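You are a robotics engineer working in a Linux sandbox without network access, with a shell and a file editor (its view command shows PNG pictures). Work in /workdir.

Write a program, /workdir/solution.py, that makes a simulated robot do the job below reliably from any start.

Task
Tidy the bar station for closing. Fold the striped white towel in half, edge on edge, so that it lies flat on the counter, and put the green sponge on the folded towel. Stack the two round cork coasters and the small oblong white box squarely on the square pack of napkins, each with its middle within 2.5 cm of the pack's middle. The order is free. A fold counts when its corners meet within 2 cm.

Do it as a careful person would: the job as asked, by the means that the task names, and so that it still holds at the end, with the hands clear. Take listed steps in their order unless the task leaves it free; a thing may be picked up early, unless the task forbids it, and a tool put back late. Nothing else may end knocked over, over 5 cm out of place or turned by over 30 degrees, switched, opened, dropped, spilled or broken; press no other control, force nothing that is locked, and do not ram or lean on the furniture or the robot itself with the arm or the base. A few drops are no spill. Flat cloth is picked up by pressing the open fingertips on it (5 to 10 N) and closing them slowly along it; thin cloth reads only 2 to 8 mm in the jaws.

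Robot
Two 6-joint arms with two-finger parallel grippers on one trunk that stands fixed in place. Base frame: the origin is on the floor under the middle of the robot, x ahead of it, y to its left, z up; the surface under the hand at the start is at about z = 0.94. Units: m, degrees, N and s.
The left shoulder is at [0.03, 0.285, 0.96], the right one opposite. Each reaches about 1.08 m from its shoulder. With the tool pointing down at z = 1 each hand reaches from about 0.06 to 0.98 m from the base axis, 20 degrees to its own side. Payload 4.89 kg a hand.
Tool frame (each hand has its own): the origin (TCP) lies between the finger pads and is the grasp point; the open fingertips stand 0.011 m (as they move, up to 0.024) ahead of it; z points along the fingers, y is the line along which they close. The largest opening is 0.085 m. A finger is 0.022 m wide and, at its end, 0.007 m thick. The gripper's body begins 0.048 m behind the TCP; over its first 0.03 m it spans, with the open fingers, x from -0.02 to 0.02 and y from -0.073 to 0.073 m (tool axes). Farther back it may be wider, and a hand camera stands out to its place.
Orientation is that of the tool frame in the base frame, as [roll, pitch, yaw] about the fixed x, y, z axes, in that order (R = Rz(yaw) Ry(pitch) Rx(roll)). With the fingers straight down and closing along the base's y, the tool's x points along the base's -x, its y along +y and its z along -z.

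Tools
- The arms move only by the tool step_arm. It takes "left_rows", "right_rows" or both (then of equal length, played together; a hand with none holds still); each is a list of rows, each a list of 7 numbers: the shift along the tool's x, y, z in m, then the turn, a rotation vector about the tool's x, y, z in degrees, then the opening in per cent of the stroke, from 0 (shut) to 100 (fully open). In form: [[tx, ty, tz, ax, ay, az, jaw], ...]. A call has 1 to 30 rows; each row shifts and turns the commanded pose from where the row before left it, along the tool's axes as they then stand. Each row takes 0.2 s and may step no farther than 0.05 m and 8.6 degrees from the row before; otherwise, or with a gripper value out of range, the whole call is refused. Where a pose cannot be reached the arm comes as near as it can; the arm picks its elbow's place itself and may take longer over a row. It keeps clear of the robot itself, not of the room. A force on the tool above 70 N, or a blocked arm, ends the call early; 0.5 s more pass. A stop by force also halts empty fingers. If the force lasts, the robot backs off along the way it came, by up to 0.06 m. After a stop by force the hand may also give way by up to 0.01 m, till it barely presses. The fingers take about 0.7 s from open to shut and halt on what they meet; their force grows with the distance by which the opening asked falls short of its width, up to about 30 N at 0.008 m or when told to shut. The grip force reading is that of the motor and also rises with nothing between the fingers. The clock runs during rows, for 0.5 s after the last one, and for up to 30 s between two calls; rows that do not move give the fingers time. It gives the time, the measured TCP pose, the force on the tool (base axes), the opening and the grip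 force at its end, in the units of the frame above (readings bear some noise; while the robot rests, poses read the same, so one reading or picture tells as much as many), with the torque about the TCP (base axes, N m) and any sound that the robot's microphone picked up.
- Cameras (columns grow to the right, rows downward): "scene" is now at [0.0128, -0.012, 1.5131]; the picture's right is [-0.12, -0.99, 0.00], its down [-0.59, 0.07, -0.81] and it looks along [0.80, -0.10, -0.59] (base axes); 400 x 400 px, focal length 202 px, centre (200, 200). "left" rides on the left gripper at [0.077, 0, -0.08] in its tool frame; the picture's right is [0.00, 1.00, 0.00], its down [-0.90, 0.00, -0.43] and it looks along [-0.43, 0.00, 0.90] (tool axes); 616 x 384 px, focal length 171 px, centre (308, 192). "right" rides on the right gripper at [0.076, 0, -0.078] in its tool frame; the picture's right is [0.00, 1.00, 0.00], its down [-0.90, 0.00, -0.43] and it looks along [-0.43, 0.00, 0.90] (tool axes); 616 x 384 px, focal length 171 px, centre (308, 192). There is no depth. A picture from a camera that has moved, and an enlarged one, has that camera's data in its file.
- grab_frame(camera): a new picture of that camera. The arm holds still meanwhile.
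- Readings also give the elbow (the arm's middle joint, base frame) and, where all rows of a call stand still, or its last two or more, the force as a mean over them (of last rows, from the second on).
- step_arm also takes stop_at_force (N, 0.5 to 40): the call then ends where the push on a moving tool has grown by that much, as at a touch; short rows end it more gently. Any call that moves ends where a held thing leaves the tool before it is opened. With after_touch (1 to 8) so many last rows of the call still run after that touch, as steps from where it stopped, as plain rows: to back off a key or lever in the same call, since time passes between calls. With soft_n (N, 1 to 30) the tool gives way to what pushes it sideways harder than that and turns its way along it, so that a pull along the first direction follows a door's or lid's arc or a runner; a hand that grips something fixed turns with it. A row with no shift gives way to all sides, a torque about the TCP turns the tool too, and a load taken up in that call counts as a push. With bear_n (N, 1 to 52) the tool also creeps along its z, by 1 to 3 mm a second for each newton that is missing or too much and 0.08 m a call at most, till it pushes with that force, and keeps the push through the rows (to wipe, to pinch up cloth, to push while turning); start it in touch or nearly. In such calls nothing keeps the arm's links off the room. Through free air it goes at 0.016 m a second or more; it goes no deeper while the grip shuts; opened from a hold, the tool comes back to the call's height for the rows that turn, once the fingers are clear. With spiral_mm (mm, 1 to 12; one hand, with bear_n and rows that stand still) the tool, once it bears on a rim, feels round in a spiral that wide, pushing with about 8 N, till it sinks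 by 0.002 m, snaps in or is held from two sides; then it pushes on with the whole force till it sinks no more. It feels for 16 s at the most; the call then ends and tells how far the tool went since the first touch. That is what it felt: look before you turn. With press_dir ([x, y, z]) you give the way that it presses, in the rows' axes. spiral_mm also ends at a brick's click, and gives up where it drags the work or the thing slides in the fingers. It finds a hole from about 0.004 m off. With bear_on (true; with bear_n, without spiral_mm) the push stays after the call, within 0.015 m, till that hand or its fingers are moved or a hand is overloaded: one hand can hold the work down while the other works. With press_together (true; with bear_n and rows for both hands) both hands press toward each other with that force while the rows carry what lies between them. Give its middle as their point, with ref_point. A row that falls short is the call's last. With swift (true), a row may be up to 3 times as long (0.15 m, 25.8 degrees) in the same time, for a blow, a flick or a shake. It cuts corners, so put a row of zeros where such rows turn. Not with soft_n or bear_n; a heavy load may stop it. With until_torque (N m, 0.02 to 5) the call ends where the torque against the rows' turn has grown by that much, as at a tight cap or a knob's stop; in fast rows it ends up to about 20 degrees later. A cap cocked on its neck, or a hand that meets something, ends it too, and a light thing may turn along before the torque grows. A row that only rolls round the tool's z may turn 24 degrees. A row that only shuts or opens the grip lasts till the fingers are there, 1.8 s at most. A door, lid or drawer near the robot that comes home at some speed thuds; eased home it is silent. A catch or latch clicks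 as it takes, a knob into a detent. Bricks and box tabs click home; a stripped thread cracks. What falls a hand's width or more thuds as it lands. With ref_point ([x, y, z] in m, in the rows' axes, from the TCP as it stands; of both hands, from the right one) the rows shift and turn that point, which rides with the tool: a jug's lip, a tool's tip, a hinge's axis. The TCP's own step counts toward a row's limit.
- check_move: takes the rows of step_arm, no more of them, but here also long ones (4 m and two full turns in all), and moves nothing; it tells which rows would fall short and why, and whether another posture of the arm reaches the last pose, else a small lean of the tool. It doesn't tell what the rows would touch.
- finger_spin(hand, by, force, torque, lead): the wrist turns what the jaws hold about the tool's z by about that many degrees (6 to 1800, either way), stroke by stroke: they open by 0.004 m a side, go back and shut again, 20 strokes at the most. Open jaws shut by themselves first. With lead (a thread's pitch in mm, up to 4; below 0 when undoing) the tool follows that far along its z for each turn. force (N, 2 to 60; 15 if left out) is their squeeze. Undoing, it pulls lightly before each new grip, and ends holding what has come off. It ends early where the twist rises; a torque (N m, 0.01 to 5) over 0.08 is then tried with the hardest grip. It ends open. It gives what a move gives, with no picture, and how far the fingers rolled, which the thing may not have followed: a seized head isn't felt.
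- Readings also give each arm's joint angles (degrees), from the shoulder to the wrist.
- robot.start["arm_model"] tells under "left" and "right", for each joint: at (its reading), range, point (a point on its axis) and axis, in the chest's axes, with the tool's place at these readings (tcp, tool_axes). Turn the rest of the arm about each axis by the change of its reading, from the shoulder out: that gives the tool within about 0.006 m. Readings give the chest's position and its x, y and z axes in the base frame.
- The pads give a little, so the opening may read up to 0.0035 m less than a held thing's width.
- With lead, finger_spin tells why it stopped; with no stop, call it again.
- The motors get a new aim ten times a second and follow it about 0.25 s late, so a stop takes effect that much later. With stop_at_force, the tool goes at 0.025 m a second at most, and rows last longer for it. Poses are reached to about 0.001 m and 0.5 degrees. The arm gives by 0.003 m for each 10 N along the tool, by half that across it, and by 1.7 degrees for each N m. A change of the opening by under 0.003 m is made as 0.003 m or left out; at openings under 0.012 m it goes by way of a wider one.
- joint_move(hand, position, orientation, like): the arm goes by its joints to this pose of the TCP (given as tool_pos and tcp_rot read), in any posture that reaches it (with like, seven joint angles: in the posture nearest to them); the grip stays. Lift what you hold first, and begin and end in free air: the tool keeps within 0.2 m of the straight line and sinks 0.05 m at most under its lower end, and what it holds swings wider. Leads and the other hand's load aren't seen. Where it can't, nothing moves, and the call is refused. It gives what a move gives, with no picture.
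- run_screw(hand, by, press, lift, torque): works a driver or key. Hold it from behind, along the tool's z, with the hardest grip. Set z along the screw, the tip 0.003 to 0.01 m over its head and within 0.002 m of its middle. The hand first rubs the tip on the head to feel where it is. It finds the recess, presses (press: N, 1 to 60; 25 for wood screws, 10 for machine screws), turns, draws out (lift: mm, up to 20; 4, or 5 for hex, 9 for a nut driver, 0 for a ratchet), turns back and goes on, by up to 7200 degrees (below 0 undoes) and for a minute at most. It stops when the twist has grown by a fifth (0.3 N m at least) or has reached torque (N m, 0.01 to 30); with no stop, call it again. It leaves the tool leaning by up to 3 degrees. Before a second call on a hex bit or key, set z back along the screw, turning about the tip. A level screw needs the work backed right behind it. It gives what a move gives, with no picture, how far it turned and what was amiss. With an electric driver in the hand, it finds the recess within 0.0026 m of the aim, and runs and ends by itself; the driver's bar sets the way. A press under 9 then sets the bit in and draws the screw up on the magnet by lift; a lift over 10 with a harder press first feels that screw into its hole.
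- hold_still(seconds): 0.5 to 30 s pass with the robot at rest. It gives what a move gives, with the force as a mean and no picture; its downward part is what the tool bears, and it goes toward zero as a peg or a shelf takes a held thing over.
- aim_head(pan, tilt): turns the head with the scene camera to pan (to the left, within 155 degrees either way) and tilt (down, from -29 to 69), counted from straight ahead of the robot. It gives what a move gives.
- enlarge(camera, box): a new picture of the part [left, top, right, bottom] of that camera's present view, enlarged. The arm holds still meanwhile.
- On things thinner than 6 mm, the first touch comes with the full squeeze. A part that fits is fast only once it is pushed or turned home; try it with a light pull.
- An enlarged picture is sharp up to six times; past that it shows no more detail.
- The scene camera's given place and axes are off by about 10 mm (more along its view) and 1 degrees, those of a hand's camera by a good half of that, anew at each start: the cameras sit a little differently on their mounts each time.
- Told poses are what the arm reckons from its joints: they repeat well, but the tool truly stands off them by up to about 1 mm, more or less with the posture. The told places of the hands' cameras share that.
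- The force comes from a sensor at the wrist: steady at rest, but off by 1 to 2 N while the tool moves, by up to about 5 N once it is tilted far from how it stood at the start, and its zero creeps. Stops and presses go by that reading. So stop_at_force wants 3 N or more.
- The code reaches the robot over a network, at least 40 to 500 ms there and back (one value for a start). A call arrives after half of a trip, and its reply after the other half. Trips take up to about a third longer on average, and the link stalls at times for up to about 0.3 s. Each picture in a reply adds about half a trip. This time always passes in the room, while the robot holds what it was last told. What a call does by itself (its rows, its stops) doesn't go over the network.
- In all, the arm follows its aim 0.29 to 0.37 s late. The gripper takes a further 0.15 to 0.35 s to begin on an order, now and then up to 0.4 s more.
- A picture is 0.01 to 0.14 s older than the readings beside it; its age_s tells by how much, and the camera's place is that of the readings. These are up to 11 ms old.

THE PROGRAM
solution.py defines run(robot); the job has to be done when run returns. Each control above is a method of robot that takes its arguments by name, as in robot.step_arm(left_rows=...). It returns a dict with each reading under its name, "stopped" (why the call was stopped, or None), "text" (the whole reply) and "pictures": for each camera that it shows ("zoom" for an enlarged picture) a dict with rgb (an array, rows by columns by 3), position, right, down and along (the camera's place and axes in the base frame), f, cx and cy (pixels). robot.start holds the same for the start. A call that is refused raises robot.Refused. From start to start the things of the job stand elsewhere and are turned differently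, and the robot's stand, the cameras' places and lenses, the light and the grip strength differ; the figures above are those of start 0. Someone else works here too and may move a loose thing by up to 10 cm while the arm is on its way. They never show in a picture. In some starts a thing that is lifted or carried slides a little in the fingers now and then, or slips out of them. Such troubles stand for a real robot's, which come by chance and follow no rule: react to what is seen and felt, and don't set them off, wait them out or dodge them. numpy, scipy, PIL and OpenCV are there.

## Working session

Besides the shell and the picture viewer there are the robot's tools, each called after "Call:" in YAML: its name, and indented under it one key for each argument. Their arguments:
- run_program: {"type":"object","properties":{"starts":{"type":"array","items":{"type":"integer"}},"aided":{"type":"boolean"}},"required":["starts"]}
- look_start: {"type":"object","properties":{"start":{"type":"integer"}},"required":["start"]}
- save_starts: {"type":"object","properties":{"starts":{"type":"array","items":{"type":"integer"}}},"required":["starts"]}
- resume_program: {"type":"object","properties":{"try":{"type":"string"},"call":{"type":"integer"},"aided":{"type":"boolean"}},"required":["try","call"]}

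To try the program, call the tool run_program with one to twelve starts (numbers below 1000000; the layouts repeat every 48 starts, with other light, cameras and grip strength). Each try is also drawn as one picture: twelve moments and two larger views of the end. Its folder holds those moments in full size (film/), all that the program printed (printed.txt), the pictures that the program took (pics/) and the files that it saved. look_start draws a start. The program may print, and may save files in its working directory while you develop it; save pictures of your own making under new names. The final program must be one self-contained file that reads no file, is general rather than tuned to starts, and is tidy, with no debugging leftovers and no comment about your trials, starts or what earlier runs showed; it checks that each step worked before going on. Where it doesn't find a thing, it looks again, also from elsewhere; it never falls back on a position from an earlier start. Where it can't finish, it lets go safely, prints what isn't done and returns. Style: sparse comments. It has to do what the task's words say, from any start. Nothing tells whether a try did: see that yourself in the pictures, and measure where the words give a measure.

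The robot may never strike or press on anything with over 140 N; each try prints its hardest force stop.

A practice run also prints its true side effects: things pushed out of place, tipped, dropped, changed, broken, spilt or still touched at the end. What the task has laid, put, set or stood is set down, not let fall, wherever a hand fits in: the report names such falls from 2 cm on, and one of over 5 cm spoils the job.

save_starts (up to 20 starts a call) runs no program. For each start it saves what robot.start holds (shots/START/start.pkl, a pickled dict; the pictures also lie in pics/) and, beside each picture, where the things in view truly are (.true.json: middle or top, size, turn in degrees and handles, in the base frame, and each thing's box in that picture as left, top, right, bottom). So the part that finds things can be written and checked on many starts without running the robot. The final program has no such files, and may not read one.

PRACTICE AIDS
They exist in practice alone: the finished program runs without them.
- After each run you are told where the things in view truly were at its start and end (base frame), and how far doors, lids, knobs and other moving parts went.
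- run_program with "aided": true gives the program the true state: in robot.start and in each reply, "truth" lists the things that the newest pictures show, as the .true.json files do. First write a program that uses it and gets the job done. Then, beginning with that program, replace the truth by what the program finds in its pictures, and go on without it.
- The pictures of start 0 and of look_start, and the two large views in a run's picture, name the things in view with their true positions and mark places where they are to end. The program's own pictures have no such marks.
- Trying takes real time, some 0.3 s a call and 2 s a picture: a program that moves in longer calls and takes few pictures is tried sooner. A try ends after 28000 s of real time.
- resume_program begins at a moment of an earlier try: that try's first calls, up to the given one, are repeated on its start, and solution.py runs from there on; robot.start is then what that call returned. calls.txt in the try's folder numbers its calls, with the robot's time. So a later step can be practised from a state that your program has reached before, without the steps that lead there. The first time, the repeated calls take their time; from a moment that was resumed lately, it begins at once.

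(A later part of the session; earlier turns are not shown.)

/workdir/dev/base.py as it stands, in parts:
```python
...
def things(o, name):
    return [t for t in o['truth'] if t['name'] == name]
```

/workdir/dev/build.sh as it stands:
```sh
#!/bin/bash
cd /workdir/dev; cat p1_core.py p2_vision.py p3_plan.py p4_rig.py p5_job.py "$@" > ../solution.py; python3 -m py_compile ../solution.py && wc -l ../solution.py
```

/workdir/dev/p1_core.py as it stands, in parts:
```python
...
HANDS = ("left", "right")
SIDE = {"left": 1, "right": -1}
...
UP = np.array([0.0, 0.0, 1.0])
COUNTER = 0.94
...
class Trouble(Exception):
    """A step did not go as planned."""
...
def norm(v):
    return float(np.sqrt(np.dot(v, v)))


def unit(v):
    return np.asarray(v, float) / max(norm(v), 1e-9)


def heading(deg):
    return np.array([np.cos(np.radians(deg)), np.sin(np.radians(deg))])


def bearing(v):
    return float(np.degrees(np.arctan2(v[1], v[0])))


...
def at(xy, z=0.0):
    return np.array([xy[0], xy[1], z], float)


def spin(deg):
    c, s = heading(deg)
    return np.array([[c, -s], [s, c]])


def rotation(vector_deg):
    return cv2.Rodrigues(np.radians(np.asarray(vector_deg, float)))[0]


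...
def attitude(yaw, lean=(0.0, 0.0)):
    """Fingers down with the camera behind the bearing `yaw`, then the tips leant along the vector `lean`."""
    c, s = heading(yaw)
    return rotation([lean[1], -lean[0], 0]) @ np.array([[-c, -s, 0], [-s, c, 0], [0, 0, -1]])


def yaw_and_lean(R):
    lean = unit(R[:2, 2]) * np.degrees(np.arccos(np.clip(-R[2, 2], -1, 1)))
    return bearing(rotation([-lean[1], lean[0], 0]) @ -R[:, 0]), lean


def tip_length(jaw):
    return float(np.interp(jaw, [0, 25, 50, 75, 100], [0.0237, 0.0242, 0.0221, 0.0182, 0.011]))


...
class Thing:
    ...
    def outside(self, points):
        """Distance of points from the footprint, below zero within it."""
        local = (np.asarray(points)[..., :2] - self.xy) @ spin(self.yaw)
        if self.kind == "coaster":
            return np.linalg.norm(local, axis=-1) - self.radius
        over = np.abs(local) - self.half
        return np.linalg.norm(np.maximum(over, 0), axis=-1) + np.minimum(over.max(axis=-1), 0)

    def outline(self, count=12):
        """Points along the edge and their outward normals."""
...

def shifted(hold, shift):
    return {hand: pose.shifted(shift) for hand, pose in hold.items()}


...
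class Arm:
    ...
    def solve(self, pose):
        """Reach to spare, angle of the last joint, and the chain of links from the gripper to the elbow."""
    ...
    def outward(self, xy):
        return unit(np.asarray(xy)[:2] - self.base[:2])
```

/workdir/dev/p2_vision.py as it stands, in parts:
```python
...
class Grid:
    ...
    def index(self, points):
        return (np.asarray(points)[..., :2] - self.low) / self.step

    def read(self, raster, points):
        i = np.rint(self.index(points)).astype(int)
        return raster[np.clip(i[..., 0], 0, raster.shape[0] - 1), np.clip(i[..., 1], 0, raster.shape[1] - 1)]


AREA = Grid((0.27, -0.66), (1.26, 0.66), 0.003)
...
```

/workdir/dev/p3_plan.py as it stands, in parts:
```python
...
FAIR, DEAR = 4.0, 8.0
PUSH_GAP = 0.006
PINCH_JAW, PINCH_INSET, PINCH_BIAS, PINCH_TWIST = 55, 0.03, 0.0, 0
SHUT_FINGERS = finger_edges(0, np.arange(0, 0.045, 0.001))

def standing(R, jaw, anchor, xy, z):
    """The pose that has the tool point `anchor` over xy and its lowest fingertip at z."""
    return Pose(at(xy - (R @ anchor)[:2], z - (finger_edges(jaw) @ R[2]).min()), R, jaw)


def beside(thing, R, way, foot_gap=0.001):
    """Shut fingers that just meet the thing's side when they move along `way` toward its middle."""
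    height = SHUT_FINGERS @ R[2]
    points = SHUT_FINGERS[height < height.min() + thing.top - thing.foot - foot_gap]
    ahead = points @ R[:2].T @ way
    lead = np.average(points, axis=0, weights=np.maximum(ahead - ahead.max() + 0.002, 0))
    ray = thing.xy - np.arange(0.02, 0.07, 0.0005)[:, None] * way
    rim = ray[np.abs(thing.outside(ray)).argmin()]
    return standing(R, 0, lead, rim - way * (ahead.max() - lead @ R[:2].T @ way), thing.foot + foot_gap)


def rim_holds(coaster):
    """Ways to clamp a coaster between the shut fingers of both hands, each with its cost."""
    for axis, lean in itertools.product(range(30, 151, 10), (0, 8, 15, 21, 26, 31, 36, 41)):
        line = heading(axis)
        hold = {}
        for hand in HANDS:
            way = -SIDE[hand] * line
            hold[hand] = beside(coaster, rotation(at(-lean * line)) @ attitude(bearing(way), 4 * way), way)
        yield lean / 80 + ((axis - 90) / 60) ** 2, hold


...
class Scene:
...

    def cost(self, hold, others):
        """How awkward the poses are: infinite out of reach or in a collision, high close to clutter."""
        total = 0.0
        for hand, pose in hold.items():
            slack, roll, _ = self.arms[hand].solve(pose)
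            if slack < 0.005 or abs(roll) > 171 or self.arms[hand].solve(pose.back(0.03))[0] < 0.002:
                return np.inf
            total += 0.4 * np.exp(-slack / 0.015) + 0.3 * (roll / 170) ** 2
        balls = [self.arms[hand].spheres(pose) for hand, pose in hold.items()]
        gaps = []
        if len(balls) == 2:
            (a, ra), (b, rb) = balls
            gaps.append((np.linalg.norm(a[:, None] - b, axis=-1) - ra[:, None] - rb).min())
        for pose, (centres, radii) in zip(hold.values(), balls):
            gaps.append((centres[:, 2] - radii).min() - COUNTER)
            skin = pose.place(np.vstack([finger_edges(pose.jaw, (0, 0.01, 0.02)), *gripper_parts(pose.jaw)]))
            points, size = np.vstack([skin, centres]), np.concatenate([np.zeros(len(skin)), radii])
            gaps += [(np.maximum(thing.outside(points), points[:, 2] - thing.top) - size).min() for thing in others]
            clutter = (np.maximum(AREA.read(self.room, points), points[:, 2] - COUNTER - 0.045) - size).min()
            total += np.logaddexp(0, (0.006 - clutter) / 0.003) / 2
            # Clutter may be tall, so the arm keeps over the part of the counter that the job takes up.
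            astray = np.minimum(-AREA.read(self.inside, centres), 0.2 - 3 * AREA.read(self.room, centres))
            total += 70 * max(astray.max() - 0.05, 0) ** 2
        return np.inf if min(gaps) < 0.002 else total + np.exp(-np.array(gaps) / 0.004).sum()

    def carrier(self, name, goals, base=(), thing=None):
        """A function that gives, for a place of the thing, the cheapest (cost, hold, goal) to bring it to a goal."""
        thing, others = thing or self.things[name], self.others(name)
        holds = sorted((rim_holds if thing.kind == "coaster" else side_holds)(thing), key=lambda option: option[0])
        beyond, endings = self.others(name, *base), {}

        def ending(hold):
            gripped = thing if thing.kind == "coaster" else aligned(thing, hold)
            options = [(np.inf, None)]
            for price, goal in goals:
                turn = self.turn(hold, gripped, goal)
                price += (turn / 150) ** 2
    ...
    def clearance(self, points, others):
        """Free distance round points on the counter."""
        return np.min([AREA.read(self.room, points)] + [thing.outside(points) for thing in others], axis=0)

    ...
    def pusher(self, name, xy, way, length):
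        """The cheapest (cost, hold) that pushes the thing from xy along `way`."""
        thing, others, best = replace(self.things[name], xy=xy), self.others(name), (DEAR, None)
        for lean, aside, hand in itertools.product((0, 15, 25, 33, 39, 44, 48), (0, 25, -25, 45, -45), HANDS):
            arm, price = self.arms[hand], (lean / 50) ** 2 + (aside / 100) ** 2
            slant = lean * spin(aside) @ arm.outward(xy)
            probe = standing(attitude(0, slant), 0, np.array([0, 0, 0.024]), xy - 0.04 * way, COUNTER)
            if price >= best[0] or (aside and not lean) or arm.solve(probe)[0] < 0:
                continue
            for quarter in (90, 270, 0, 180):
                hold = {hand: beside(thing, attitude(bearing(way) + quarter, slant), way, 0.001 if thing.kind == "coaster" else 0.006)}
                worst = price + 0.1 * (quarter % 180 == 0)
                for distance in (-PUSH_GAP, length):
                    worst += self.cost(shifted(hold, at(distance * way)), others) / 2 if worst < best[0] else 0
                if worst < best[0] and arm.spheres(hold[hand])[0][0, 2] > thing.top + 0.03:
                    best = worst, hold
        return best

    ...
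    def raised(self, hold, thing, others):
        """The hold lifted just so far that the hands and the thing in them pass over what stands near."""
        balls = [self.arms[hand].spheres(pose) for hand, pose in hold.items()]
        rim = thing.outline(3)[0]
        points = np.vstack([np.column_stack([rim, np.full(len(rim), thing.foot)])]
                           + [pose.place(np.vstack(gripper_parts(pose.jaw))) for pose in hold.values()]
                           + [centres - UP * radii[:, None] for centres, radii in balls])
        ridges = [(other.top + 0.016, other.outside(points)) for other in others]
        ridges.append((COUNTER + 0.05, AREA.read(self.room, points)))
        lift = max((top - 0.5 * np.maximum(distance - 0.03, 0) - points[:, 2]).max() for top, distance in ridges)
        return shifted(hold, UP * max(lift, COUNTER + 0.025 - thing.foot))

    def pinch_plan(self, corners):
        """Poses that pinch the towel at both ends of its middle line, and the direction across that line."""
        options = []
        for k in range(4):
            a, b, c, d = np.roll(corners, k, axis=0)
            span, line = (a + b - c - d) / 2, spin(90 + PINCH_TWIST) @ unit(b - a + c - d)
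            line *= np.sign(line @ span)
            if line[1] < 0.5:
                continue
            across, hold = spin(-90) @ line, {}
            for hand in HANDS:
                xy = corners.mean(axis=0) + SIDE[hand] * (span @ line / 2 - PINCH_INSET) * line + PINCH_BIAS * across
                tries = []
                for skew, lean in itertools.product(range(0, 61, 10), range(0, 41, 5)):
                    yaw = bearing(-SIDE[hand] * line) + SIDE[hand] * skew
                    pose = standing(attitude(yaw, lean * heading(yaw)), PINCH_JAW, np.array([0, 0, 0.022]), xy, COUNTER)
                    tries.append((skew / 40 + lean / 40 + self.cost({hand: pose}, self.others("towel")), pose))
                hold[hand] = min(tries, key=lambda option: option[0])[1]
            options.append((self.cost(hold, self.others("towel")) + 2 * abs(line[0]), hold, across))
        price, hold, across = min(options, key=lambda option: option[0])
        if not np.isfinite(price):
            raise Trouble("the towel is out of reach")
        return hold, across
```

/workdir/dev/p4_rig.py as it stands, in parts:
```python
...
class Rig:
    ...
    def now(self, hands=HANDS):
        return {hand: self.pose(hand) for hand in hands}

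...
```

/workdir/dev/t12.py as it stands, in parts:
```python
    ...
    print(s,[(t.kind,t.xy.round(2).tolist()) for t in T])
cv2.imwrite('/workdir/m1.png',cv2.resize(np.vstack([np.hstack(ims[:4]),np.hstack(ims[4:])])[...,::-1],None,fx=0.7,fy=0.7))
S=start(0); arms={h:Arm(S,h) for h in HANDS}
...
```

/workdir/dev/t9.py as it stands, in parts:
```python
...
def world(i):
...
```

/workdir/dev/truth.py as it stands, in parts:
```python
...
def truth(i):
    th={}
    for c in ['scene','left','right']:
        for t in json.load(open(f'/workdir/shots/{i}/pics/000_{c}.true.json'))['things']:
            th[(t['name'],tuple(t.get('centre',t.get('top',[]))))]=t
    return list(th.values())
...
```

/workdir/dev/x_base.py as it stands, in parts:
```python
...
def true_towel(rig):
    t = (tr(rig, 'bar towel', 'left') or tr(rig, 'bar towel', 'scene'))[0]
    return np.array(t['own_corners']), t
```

View /workdir/runs/020_start1/film.png

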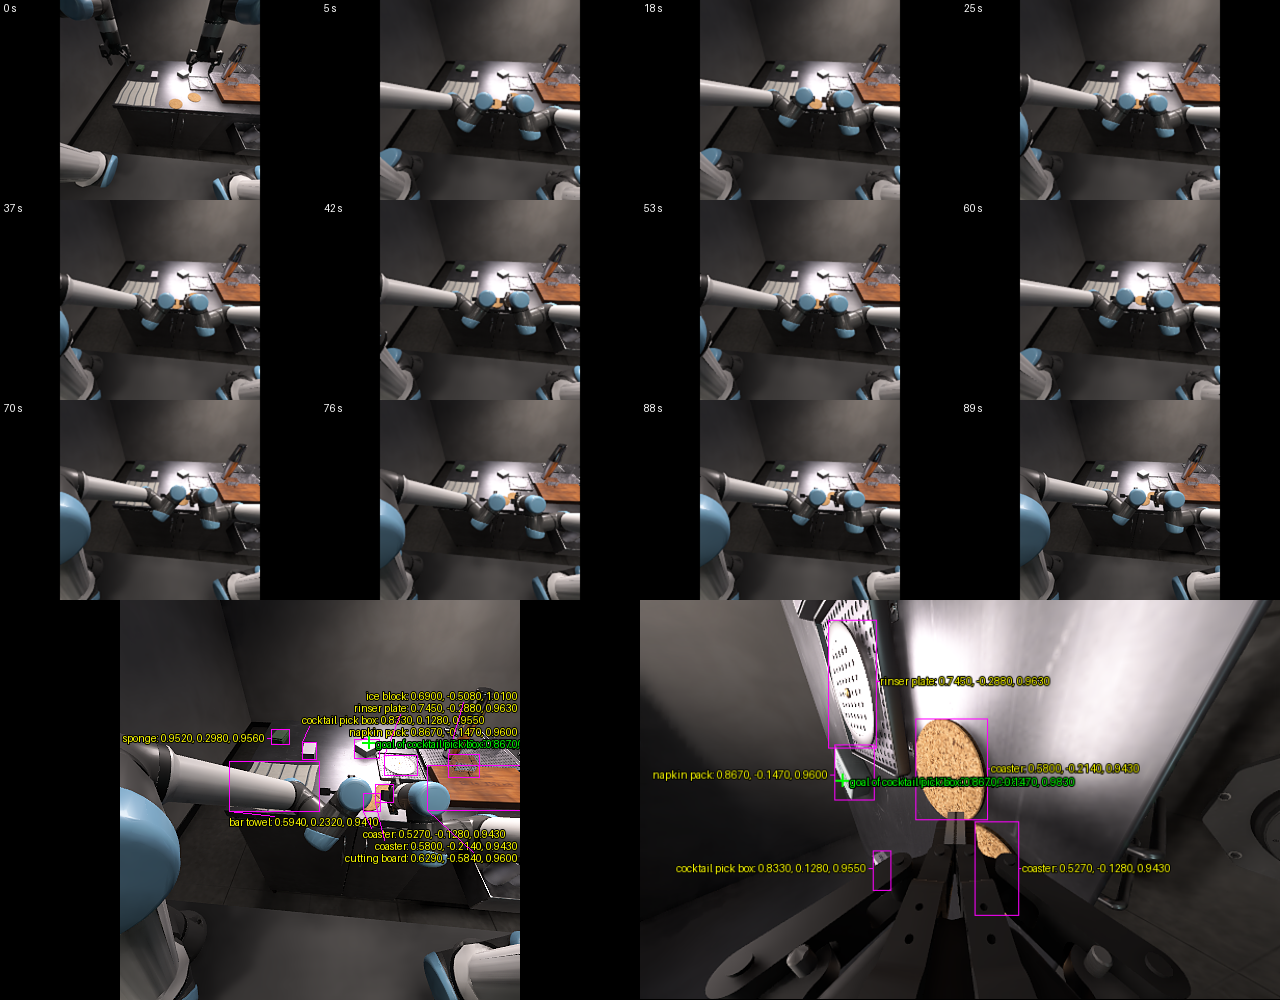

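```bash
cd /workdir/dev; mkdir -p old; cp p*.py old/; python3 - <<'EOF'
import re
s=open('p1_core.py').read()
s=s.replace('''def shifted(hold, shift):
''','''def borne(hold, thing, now):
    """Where the thing is when the hands that took it in `hold` stand as in `now`."""
    turn = bearing(sum(now[hand].R @ hold[hand].R[0] for hand in hold))
    before, after = (np.mean([pose.p for pose in poses.values()], axis=0) for poses in (hold, now))
    place = after + rotation(UP * turn) @ (at(thing.xy, thing.foot) - before)
    return replace(thing, xy=place[:2], yaw=thing.yaw + turn, foot=place[2])


def shifted(hold, shift):
''')
open('p1_core.py','w').write(s)

s=open('p3_plan.py').read()
s=s.replace('''PINCH_JAW, PINCH_INSET, PINCH_BIAS, PINCH_TWIST = 55, 0.03, 0.0, 0
''','''PINCH_JAW, PINCH_INSET, PINCH_BIAS = 32, 0.023, 0.0025
# The hanging towel's way down, as (draw toward the robot, height of the fingertips).
LAY = ((0, 0.145), (0.005, 0.135), (0.08, 0.105), (0.13, 0.06), (0.165, 0.012))
TIP = np.array([0, 0, tip_length(0)])
''')
s=s.replace("def beside(thing, R, way, foot_gap=0.001):","def beside(thing, R, way, foot_gap):")
s=s.replace("attitude(bearing(way), 4 * way), way)","attitude(bearing(way), 2.5 * way), way, 0.0005)")
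s=s.replace('''    def cost(self, hold, others):''','''    def obstacles(self, name, thing):
        """The other things, but for those on which the thing lies."""
        return [other for other in self.others(name) if other.top > thing.foot + 0.002 or other.outside(thing.xy) > 0]

    def cost(self, hold, others):''')
s=s.replace('''        thing, others = thing or self.things[name], self.others(name)
        holds = sorted''','''        thing = thing or self.things[name]
        others = self.obstacles(name, thing)
        holds = sorted''')
s=s.replace("0, np.array([0, 0, 0.024]), xy - 0.04 * way, COUNTER)","0, TIP, xy - 0.04 * way, COUNTER)")
s=s.replace("ridges = [(other.top + 0.016,","ridges = [(other.top + 0.013,")
s=s.replace("COUNTER + 0.025 - thing.foot))","COUNTER + 0.018 - thing.foot))")
s=s[:s.index("    def pinch_plan")]+'''    def middle_line(self, corners):
        """The places of the two pinches on the towel's line of folding, and the direction across that line."""
        sides = [(a + b - c - d, spin(90) @ unit(b - a + c - d)) for a, b, c, d in (np.roll(corners, k, axis=0) for k in (0, 1))]
        span, line = max(sides, key=lambda side: abs(side[1][1]))
        line *= np.sign(line[1])
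        across, reach = spin(-90) @ line, abs(span @ line) / 4 - PINCH_INSET
        return {hand: corners.mean(axis=0) + SIDE[hand] * reach * line + PINCH_BIAS * across for hand in HANDS}, across

    def pull_plan(self, corners):
        """A drag by the near hem that brings the towel's middle within easy reach: (hold, shift), or None."""
        places, across = self.middle_line(corners)
        line, others = spin(90) @ across, self.others("towel")
        rim = np.vstack([np.linspace(a, b, 30) for a, b in zip(corners, np.roll(corners, 1, axis=0))])
        hem = sorted(sorted(corners, key=lambda xy: xy @ across)[:2], key=lambda xy: -xy @ line)
        inward = -np.sign(corners[:, 1].mean()) * line

        def strain(shift):
            poses = {hand: standing(attitude(0), 0, TIP, xy + shift, COUNTER) for hand, xy in places.items()}
            return max(0.03 - min(self.arms[hand].solve(pose)[0] for hand, pose in poses.items()), 0) + 0.05 * norm(shift)

        shifts = [aside * inward - back * across for back in np.arange(0, 0.2, 0.01) for aside in np.arange(0, 0.11, 0.01)]
        for shift in sorted((shift for shift in shifts if strain(shift) < strain(np.zeros(2)) - 0.012), key=strain):
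            free = [self.clearance(rim + t * shift, others).min() for t in np.linspace(0, 1, 8)]
            if min(free) < min(0.01, free[0]):
                continue
            hold = {}
            for hand, corner in zip(HANDS, hem):
                xy, yaw = corner + 0.03 * across - SIDE[hand] * 0.04 * line, bearing(-SIDE[hand] * line)
                poses = [standing(attitude(yaw, lean * self.arms[hand].outward(xy)), 0, TIP, xy, COUNTER) for lean in range(0, 40, 5)]
                hold[hand] = next((pose for pose in poses if self.arms[hand].solve(pose)[0] > 0.012), poses[-1])
            if self.cost(hold, others) + self.cost(shifted(hold, at(shift)), others) < DEAR:
                return hold, shift
        return None

    def pinch_plan(self, corners):
        """Poses that pinch the towel at both ends of its middle line, as upright as the reach allows."""
        places, across = self.middle_line(corners)
        hold = {}
        for hand, xy in places.items():
            options = []
            for skew, lean in itertools.product(range(0, 61, 10), range(0, 41, 5)):
                yaw = bearing(across) - SIDE[hand] * (90 - skew)
                pose = standing(attitude(yaw, lean * heading(yaw)), PINCH_JAW + 0.8 * lean, TIP, xy, COUNTER)
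                options.append((skew / 40 + lean / 40 + self.cost({hand: pose}, self.others("towel")), pose))
            hold[hand] = min(options, key=lambda option: option[0])[1]
        if not np.isfinite(self.cost(hold, self.others("towel"))):
            raise Trouble("the towel is out of reach")
        return hold

    def lay_plan(self, corners):
        """The holds by which the pinched towel is raised till it hangs double and is drawn down toward the robot."""
        places, across = self.middle_line(corners)
        options = []
        for lean, ahead in itertools.product((22, 29, 36, 12), (0.07, 0.035, 0, -0.03)):
            way = [{hand: standing(attitude(bearing(across) - SIDE[hand] * 90, lean * across), 0, TIP,
                                   xy + (ahead - draw) * across, COUNTER + height) for hand, xy in places.items()}
                   for draw, height in LAY]
            price = abs(lean - 22) / 20 + np.interp(ahead, (-0.03, 0.035, 0.07), (5, 0.2, 0))
            options.append((price + sum(self.cost(way[k], self.others("towel")) for k in (0, -1)), way))
        price, way = min(options, key=lambda option: option[0])
        if not np.isfinite(price):
            raise Trouble("there is no room to lay the towel down")
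        return way
'''
open('p3_plan.py','w').write(s)
EOF
cat > t13.py <<'EOF'
from t9 import *
for i in (map(int,sys.argv[1:]) if sys.argv[1:] else range(48)):
    sc,tall=world(i); t0=time.time(); K=true_towel(truth(i)); o=''
    p=sc.pull_plan(K)
    if p:
        o+=f'pull {p[1]} '+' '.join(f'{norm(yaw_and_lean(q.R)[1]):.0f}' for q in p[0].values()); K=K+p[1]; sc.things['towel']=replace(sc.things['towel'],xy=K.mean(0))
    h=sc.pinch_plan(K); w=sc.lay_plan(K)
    print(i,K.mean(0),o,'pinch',[f'{yaw_and_lean(q.R)[0]:.0f}/{norm(yaw_and_lean(q.R)[1]):.0f} s{sc.arms[k].solve(q)[0]*100:.1f}' for k,q in h.items()],f"lay lean {norm(yaw_and_lean(w[0]['left'].R)[1]):.0f} ahead {(w[0]['left'].place(TIP)[0]+w[0]['right'].place(TIP)[0])/2-K.mean(0)[0]:.3f} cost {sc.cost(w[0],sc.others('towel')):.1f} {sc.cost(w[-1],sc.others('towel')):.1f} {time.time()-t0:.1f}s")
EOF
python3 t13.py | cut -c1-220
```

```text
0 [ 0.8327 -0.0651] pull [-0.1183  0.0634] 5 0 pinch ['-92/0 s3.1', '88/0 s8.2'] lay lean 22 ahead 0.072 cost 0.3 0.1 0.2s
1 [0.5988 0.2285]  pinch ['-92/0 s32.0', '88/0 s13.5'] lay lean 22 ahead 0.072 cost 0.1 0.1 0.2s
2 [0.5488 0.2285]  pinch ['-92/0 s36.4', '88/0 s16.8'] lay lean 22 ahead 0.072 cost 0.1 0.1 0.2s
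3 [0.549  0.1285]  pinch ['-92/0 s34.4', '88/0 s23.3'] lay lean 22 ahead 0.072 cost 0.1 0.1 0.2s
4 [0.549  0.1783]  pinch ['-92/0 s35.6', '88/0 s20.2'] lay lean 22 ahead 0.072 cost 0.1 0.1 0.2s
5 [0.549  0.2283]  pinch ['-92/0 s36.4', '88/0 s16.8'] lay lean 22 ahead 0.072 cost 0.1 0.1 0.2s
6 [0.599  0.2283]  pinch ['-92/0 s31.9', '88/0 s13.5'] lay lean 22 ahead 0.072 cost 0.1 0.1 0.2s
7 [0.549  0.1783]  pinch ['-92/0 s35.6', '88/0 s20.2'] lay lean 22 ahead 0.072 cost 0.1 0.1 0.2s
8 [0.549  0.2283]  pinch ['-92/0 s36.3', '88/0 s16.8'] lay lean 22 ahead 0.072 cost 0.1 0.1 0.2s
9 [0.549  0.2283]  pinch ['-92/0 s36.4', '88/0 s16.8'] lay lean 22 ahead 0.072 cost 0.1 0.1 0.2s
10 [ 0.893  -0.0568] pull [-0.058   0.0717] 5 0 pinch ['-92/20 s1.4', '88/0 s2.4'] lay lean 29 ahead 0.037 cost 0.2 0.1 0.3s
11 [0.599  0.2283]  pinch ['-92/0 s32.0', '88/0 s13.5'] lay lean 22 ahead 0.072 cost 0.1 0.1 0.2s
12 [0.549  0.2782]  pinch ['-92/0 s36.7', '88/0 s13.3'] lay lean 22 ahead 0.072 cost 0.1 0.2 0.1s
13 [0.599  0.2782]  pinch ['-92/0 s32.3', '88/0 s10.1'] lay lean 22 ahead 0.072 cost 0.1 0.1 0.2s
14 [0.549  0.2283]  pinch ['-92/0 s36.4', '88/0 s16.8'] lay lean 22 ahead 0.072 cost 0.1 0.1 0.2s
15 [0.599  0.2782]  pinch ['-92/0 s32.3', '88/0 s10.1'] lay lean 22 ahead 0.072 cost 0.1 0.1 0.3s
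16 [0.549  0.1285]  pinch ['-92/0 s34.4', '88/0 s23.2'] lay lean 22 ahead 0.072 cost 0.1 0.1 0.3s
17 [0.5488 0.2285]  pinch ['-92/0 s36.4', '88/0 s16.8'] lay lean 22 ahead 0.072 cost 0.1 0.1 0.2s
18 [0.549  0.2283]  pinch ['-92/0 s36.4', '88/0 s16.8'] lay lean 22 ahead 0.072 cost 0.1 0.1 0.2s
19 [0.5488 0.2285]  pinch ['-92/0 s36.4', '88/0 s16.8'] lay lean 22 ahead 0.072 cost 0.1 0.1 0.2s
20 [0.549  0.2283]  pinch ['-92/0 s36.3', '88/0 s16.8'] lay lean 22 ahead 0.072 cost 0.1 0.1 0.2s
21 [0.549  0.2283]  pinch ['-92/0 s36.3', '88/0 s16.8'] lay lean 22 ahead 0.072 cost 0.1 0.1 0.2s
22 [0.549  0.1783]  pinch ['-92/0 s35.6', '88/0 s20.2'] lay lean 22 ahead 0.072 cost 0.1 0.1 0.2s
23 [ 0.7218 -0.016 ]  pinch ['-47/0 s20.9', '133/0 s7.3'] lay lean 22 ahead 0.053 cost 0.2 0.2 0.2s
24 [ 0.9028 -0.0668] pull [-0.0482  0.0615] 5 0 pinch ['-92/25 s0.9', '88/0 s1.8'] lay lean 29 ahead 0.037 cost 0.3 0.1 0.4s
25 [ 0.881  -0.1265] pull [-0.07   0.002] 5 0 pinch ['-82/20 s1.8', '88/0 s5.1'] lay lean 29 ahead 0.037 cost 0.3 0.2 0.7s
26 [0.549  0.2782]  pinch ['-92/0 s36.7', '88/0 s13.3'] lay lean 22 ahead 0.072 cost 0.1 0.2 0.2s
27 [0.549  0.2283]  pinch ['-92/0 s36.3', '88/0 s16.8'] lay lean 22 ahead 0.072 cost 0.1 0.1 0.2s
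28 [0.549  0.2283]  pinch ['-92/0 s36.4', '88/0 s16.8'] lay lean 22 ahead 0.072 cost 0.1 0.1 0.2s
29 [0.549  0.2782]  pinch ['-92/0 s36.7', '88/0 s13.3'] lay lean 22 ahead 0.072 cost 0.1 0.2 0.3s
30 [0.549  0.1283]  pinch ['-92/0 s34.4', '88/0 s23.3'] lay lean 22 ahead 0.072 cost 0.1 0.1 0.2s
31 [0.549  0.2283]  pinch ['-92/0 s36.3', '88/0 s16.8'] lay lean 22 ahead 0.072 cost 0.1 0.1 0.1s
32 [0.549  0.1783]  pinch ['-92/0 s35.6', '88/0 s20.1'] lay lean 22 ahead 0.072 cost 0.1 0.1 0.1s
33 [0.599  0.1783]  pinch ['-92/0 s31.3', '88/0 s16.7'] lay lean 22 ahead 0.072 cost 0.1 0.1 0.1s
34 [ 0.8011 -0.1243] pull [-0.1499  0.0042] 5 0 pinch ['-92/0 s3.2', '88/0 s12.5'] lay lean 22 ahead 0.072 cost 0.3 0.1 0.2s
35 [0.599  0.1783]  pinch ['-92/0 s31.2', '88/0 s16.7'] lay lean 22 ahead 0.072 cost 0.1 0.1 0.2s
36 [0.549  0.2283]  pinch ['-92/0 s36.4', '88/0 s16.8'] lay lean 22 ahead 0.072 cost 0.1 0.1 0.2s
37 [0.599  0.2283]  pinch ['-92/0 s31.9', '88/0 s13.5'] lay lean 22 ahead 0.072 cost 0.1 0.1 0.2s
38 [0.549  0.2782]  pinch ['-92/0 s36.7', '88/0 s13.3'] lay lean 22 ahead 0.072 cost 0.1 0.2 0.2s
39 [ 0.8222 -0.0849] pull [-0.1288  0.0436] 5 0 pinch ['-92/0 s3.2', '88/0 s9.6'] lay lean 22 ahead 0.072 cost 0.3 0.1 0.2s
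40 [0.549  0.2782]  pinch ['-92/0 s36.7', '88/0 s13.3'] lay lean 22 ahead 0.072 cost 0.1 0.2 0.2s
41 [0.549  0.2782]  pinch ['-92/0 s36.7', '88/0 s13.3'] lay lean 22 ahead 0.072 cost 0.1 0.2 0.2s
42 [0.549  0.1785]  pinch ['-92/0 s35.6', '88/0 s20.1'] lay lean 22 ahead 0.072 cost 0.1 0.1 0.2s
43 [0.599  0.2782]  pinch ['-92/0 s32.3', '88/0 s10.1'] lay lean 22 ahead 0.072 cost 0.1 0.1 0.2s
44 [ 0.8327 -0.0651] pull [-0.1183  0.0634] 5 0 pinch ['-92/0 s3.1', '88/0 s8.2'] lay lean 22 ahead 0.072 cost 0.3 0.1 0.2s
45 [0.549  0.2283]  pinch ['-92/0 s36.4', '88/0 s16.8'] lay lean 22 ahead 0.072 cost 0.1 0.1 0.2s
46 [0.599  0.2283]  pinch ['-92/0 s32.0', '88/0 s13.5'] lay lean 22 ahead 0.072 cost 0.1 0.1 0.2s
47 [0.549  0.2283]  pinch ['-92/0 s36.3', '88/0 s16.8'] lay lean 22 ahead 0.072 cost 0.1 0.1 0.1s
```

```bash
cd /workdir/dev; cat > t14.py <<'EOF'
from t9 import *
ims=[]
for i in map(int,sys.argv[1:]):
    sc,tall=world(i); K=true_towel(truth(i)); p=sc.pull_plan(K)
    im=np.full((400,480,3),255,np.uint8)
    def px(q): q=np.asarray(q); return np.stack([(0.6-q[...,1])*400,(1.25-q[...,0])*400],-1).astype(np.int32)
    for xy in AREA.xy[::3,::3][sc.room[::3,::3]<0]: cv2.circle(im,tuple(map(int,px(xy))),1,(180,180,180),-1)
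    for n,t in sc.things.items():
        col={'coaster':(30,120,200),'pack':(0,0,255),'box':(255,0,0),'sponge':(0,160,0),'towel':(0,0,0)}[t.kind]
        cv2.polylines(im,[cv2.convexHull(px(t.outline()[0]))],True,col,2)
    if p: cv2.polylines(im,[px(K+p[1])],True,(200,0,200),1)
    cv2.putText(im,str(i),(5,20),0,0.7,(0,0,0),2); cv2.rectangle(im,(0,0),(479,399),(0,0,0))
    for x in (0.4,0.6,0.8,1.0): cv2.putText(im,str(x),(5,int((1.25-x)*400)),0,0.4,(0,0,0),1)
    ims.append(im)
while len(ims)%4: ims.append(ims[0]*0)
cv2.imwrite('/workdir/m1.png',np.vstack([np.hstack(ims[k:k+4]) for k in range(0,len(ims),4)]))
EOF
python3 t14.py 0 10 24 25 34 39 44 23
```

```text
(no output)
```

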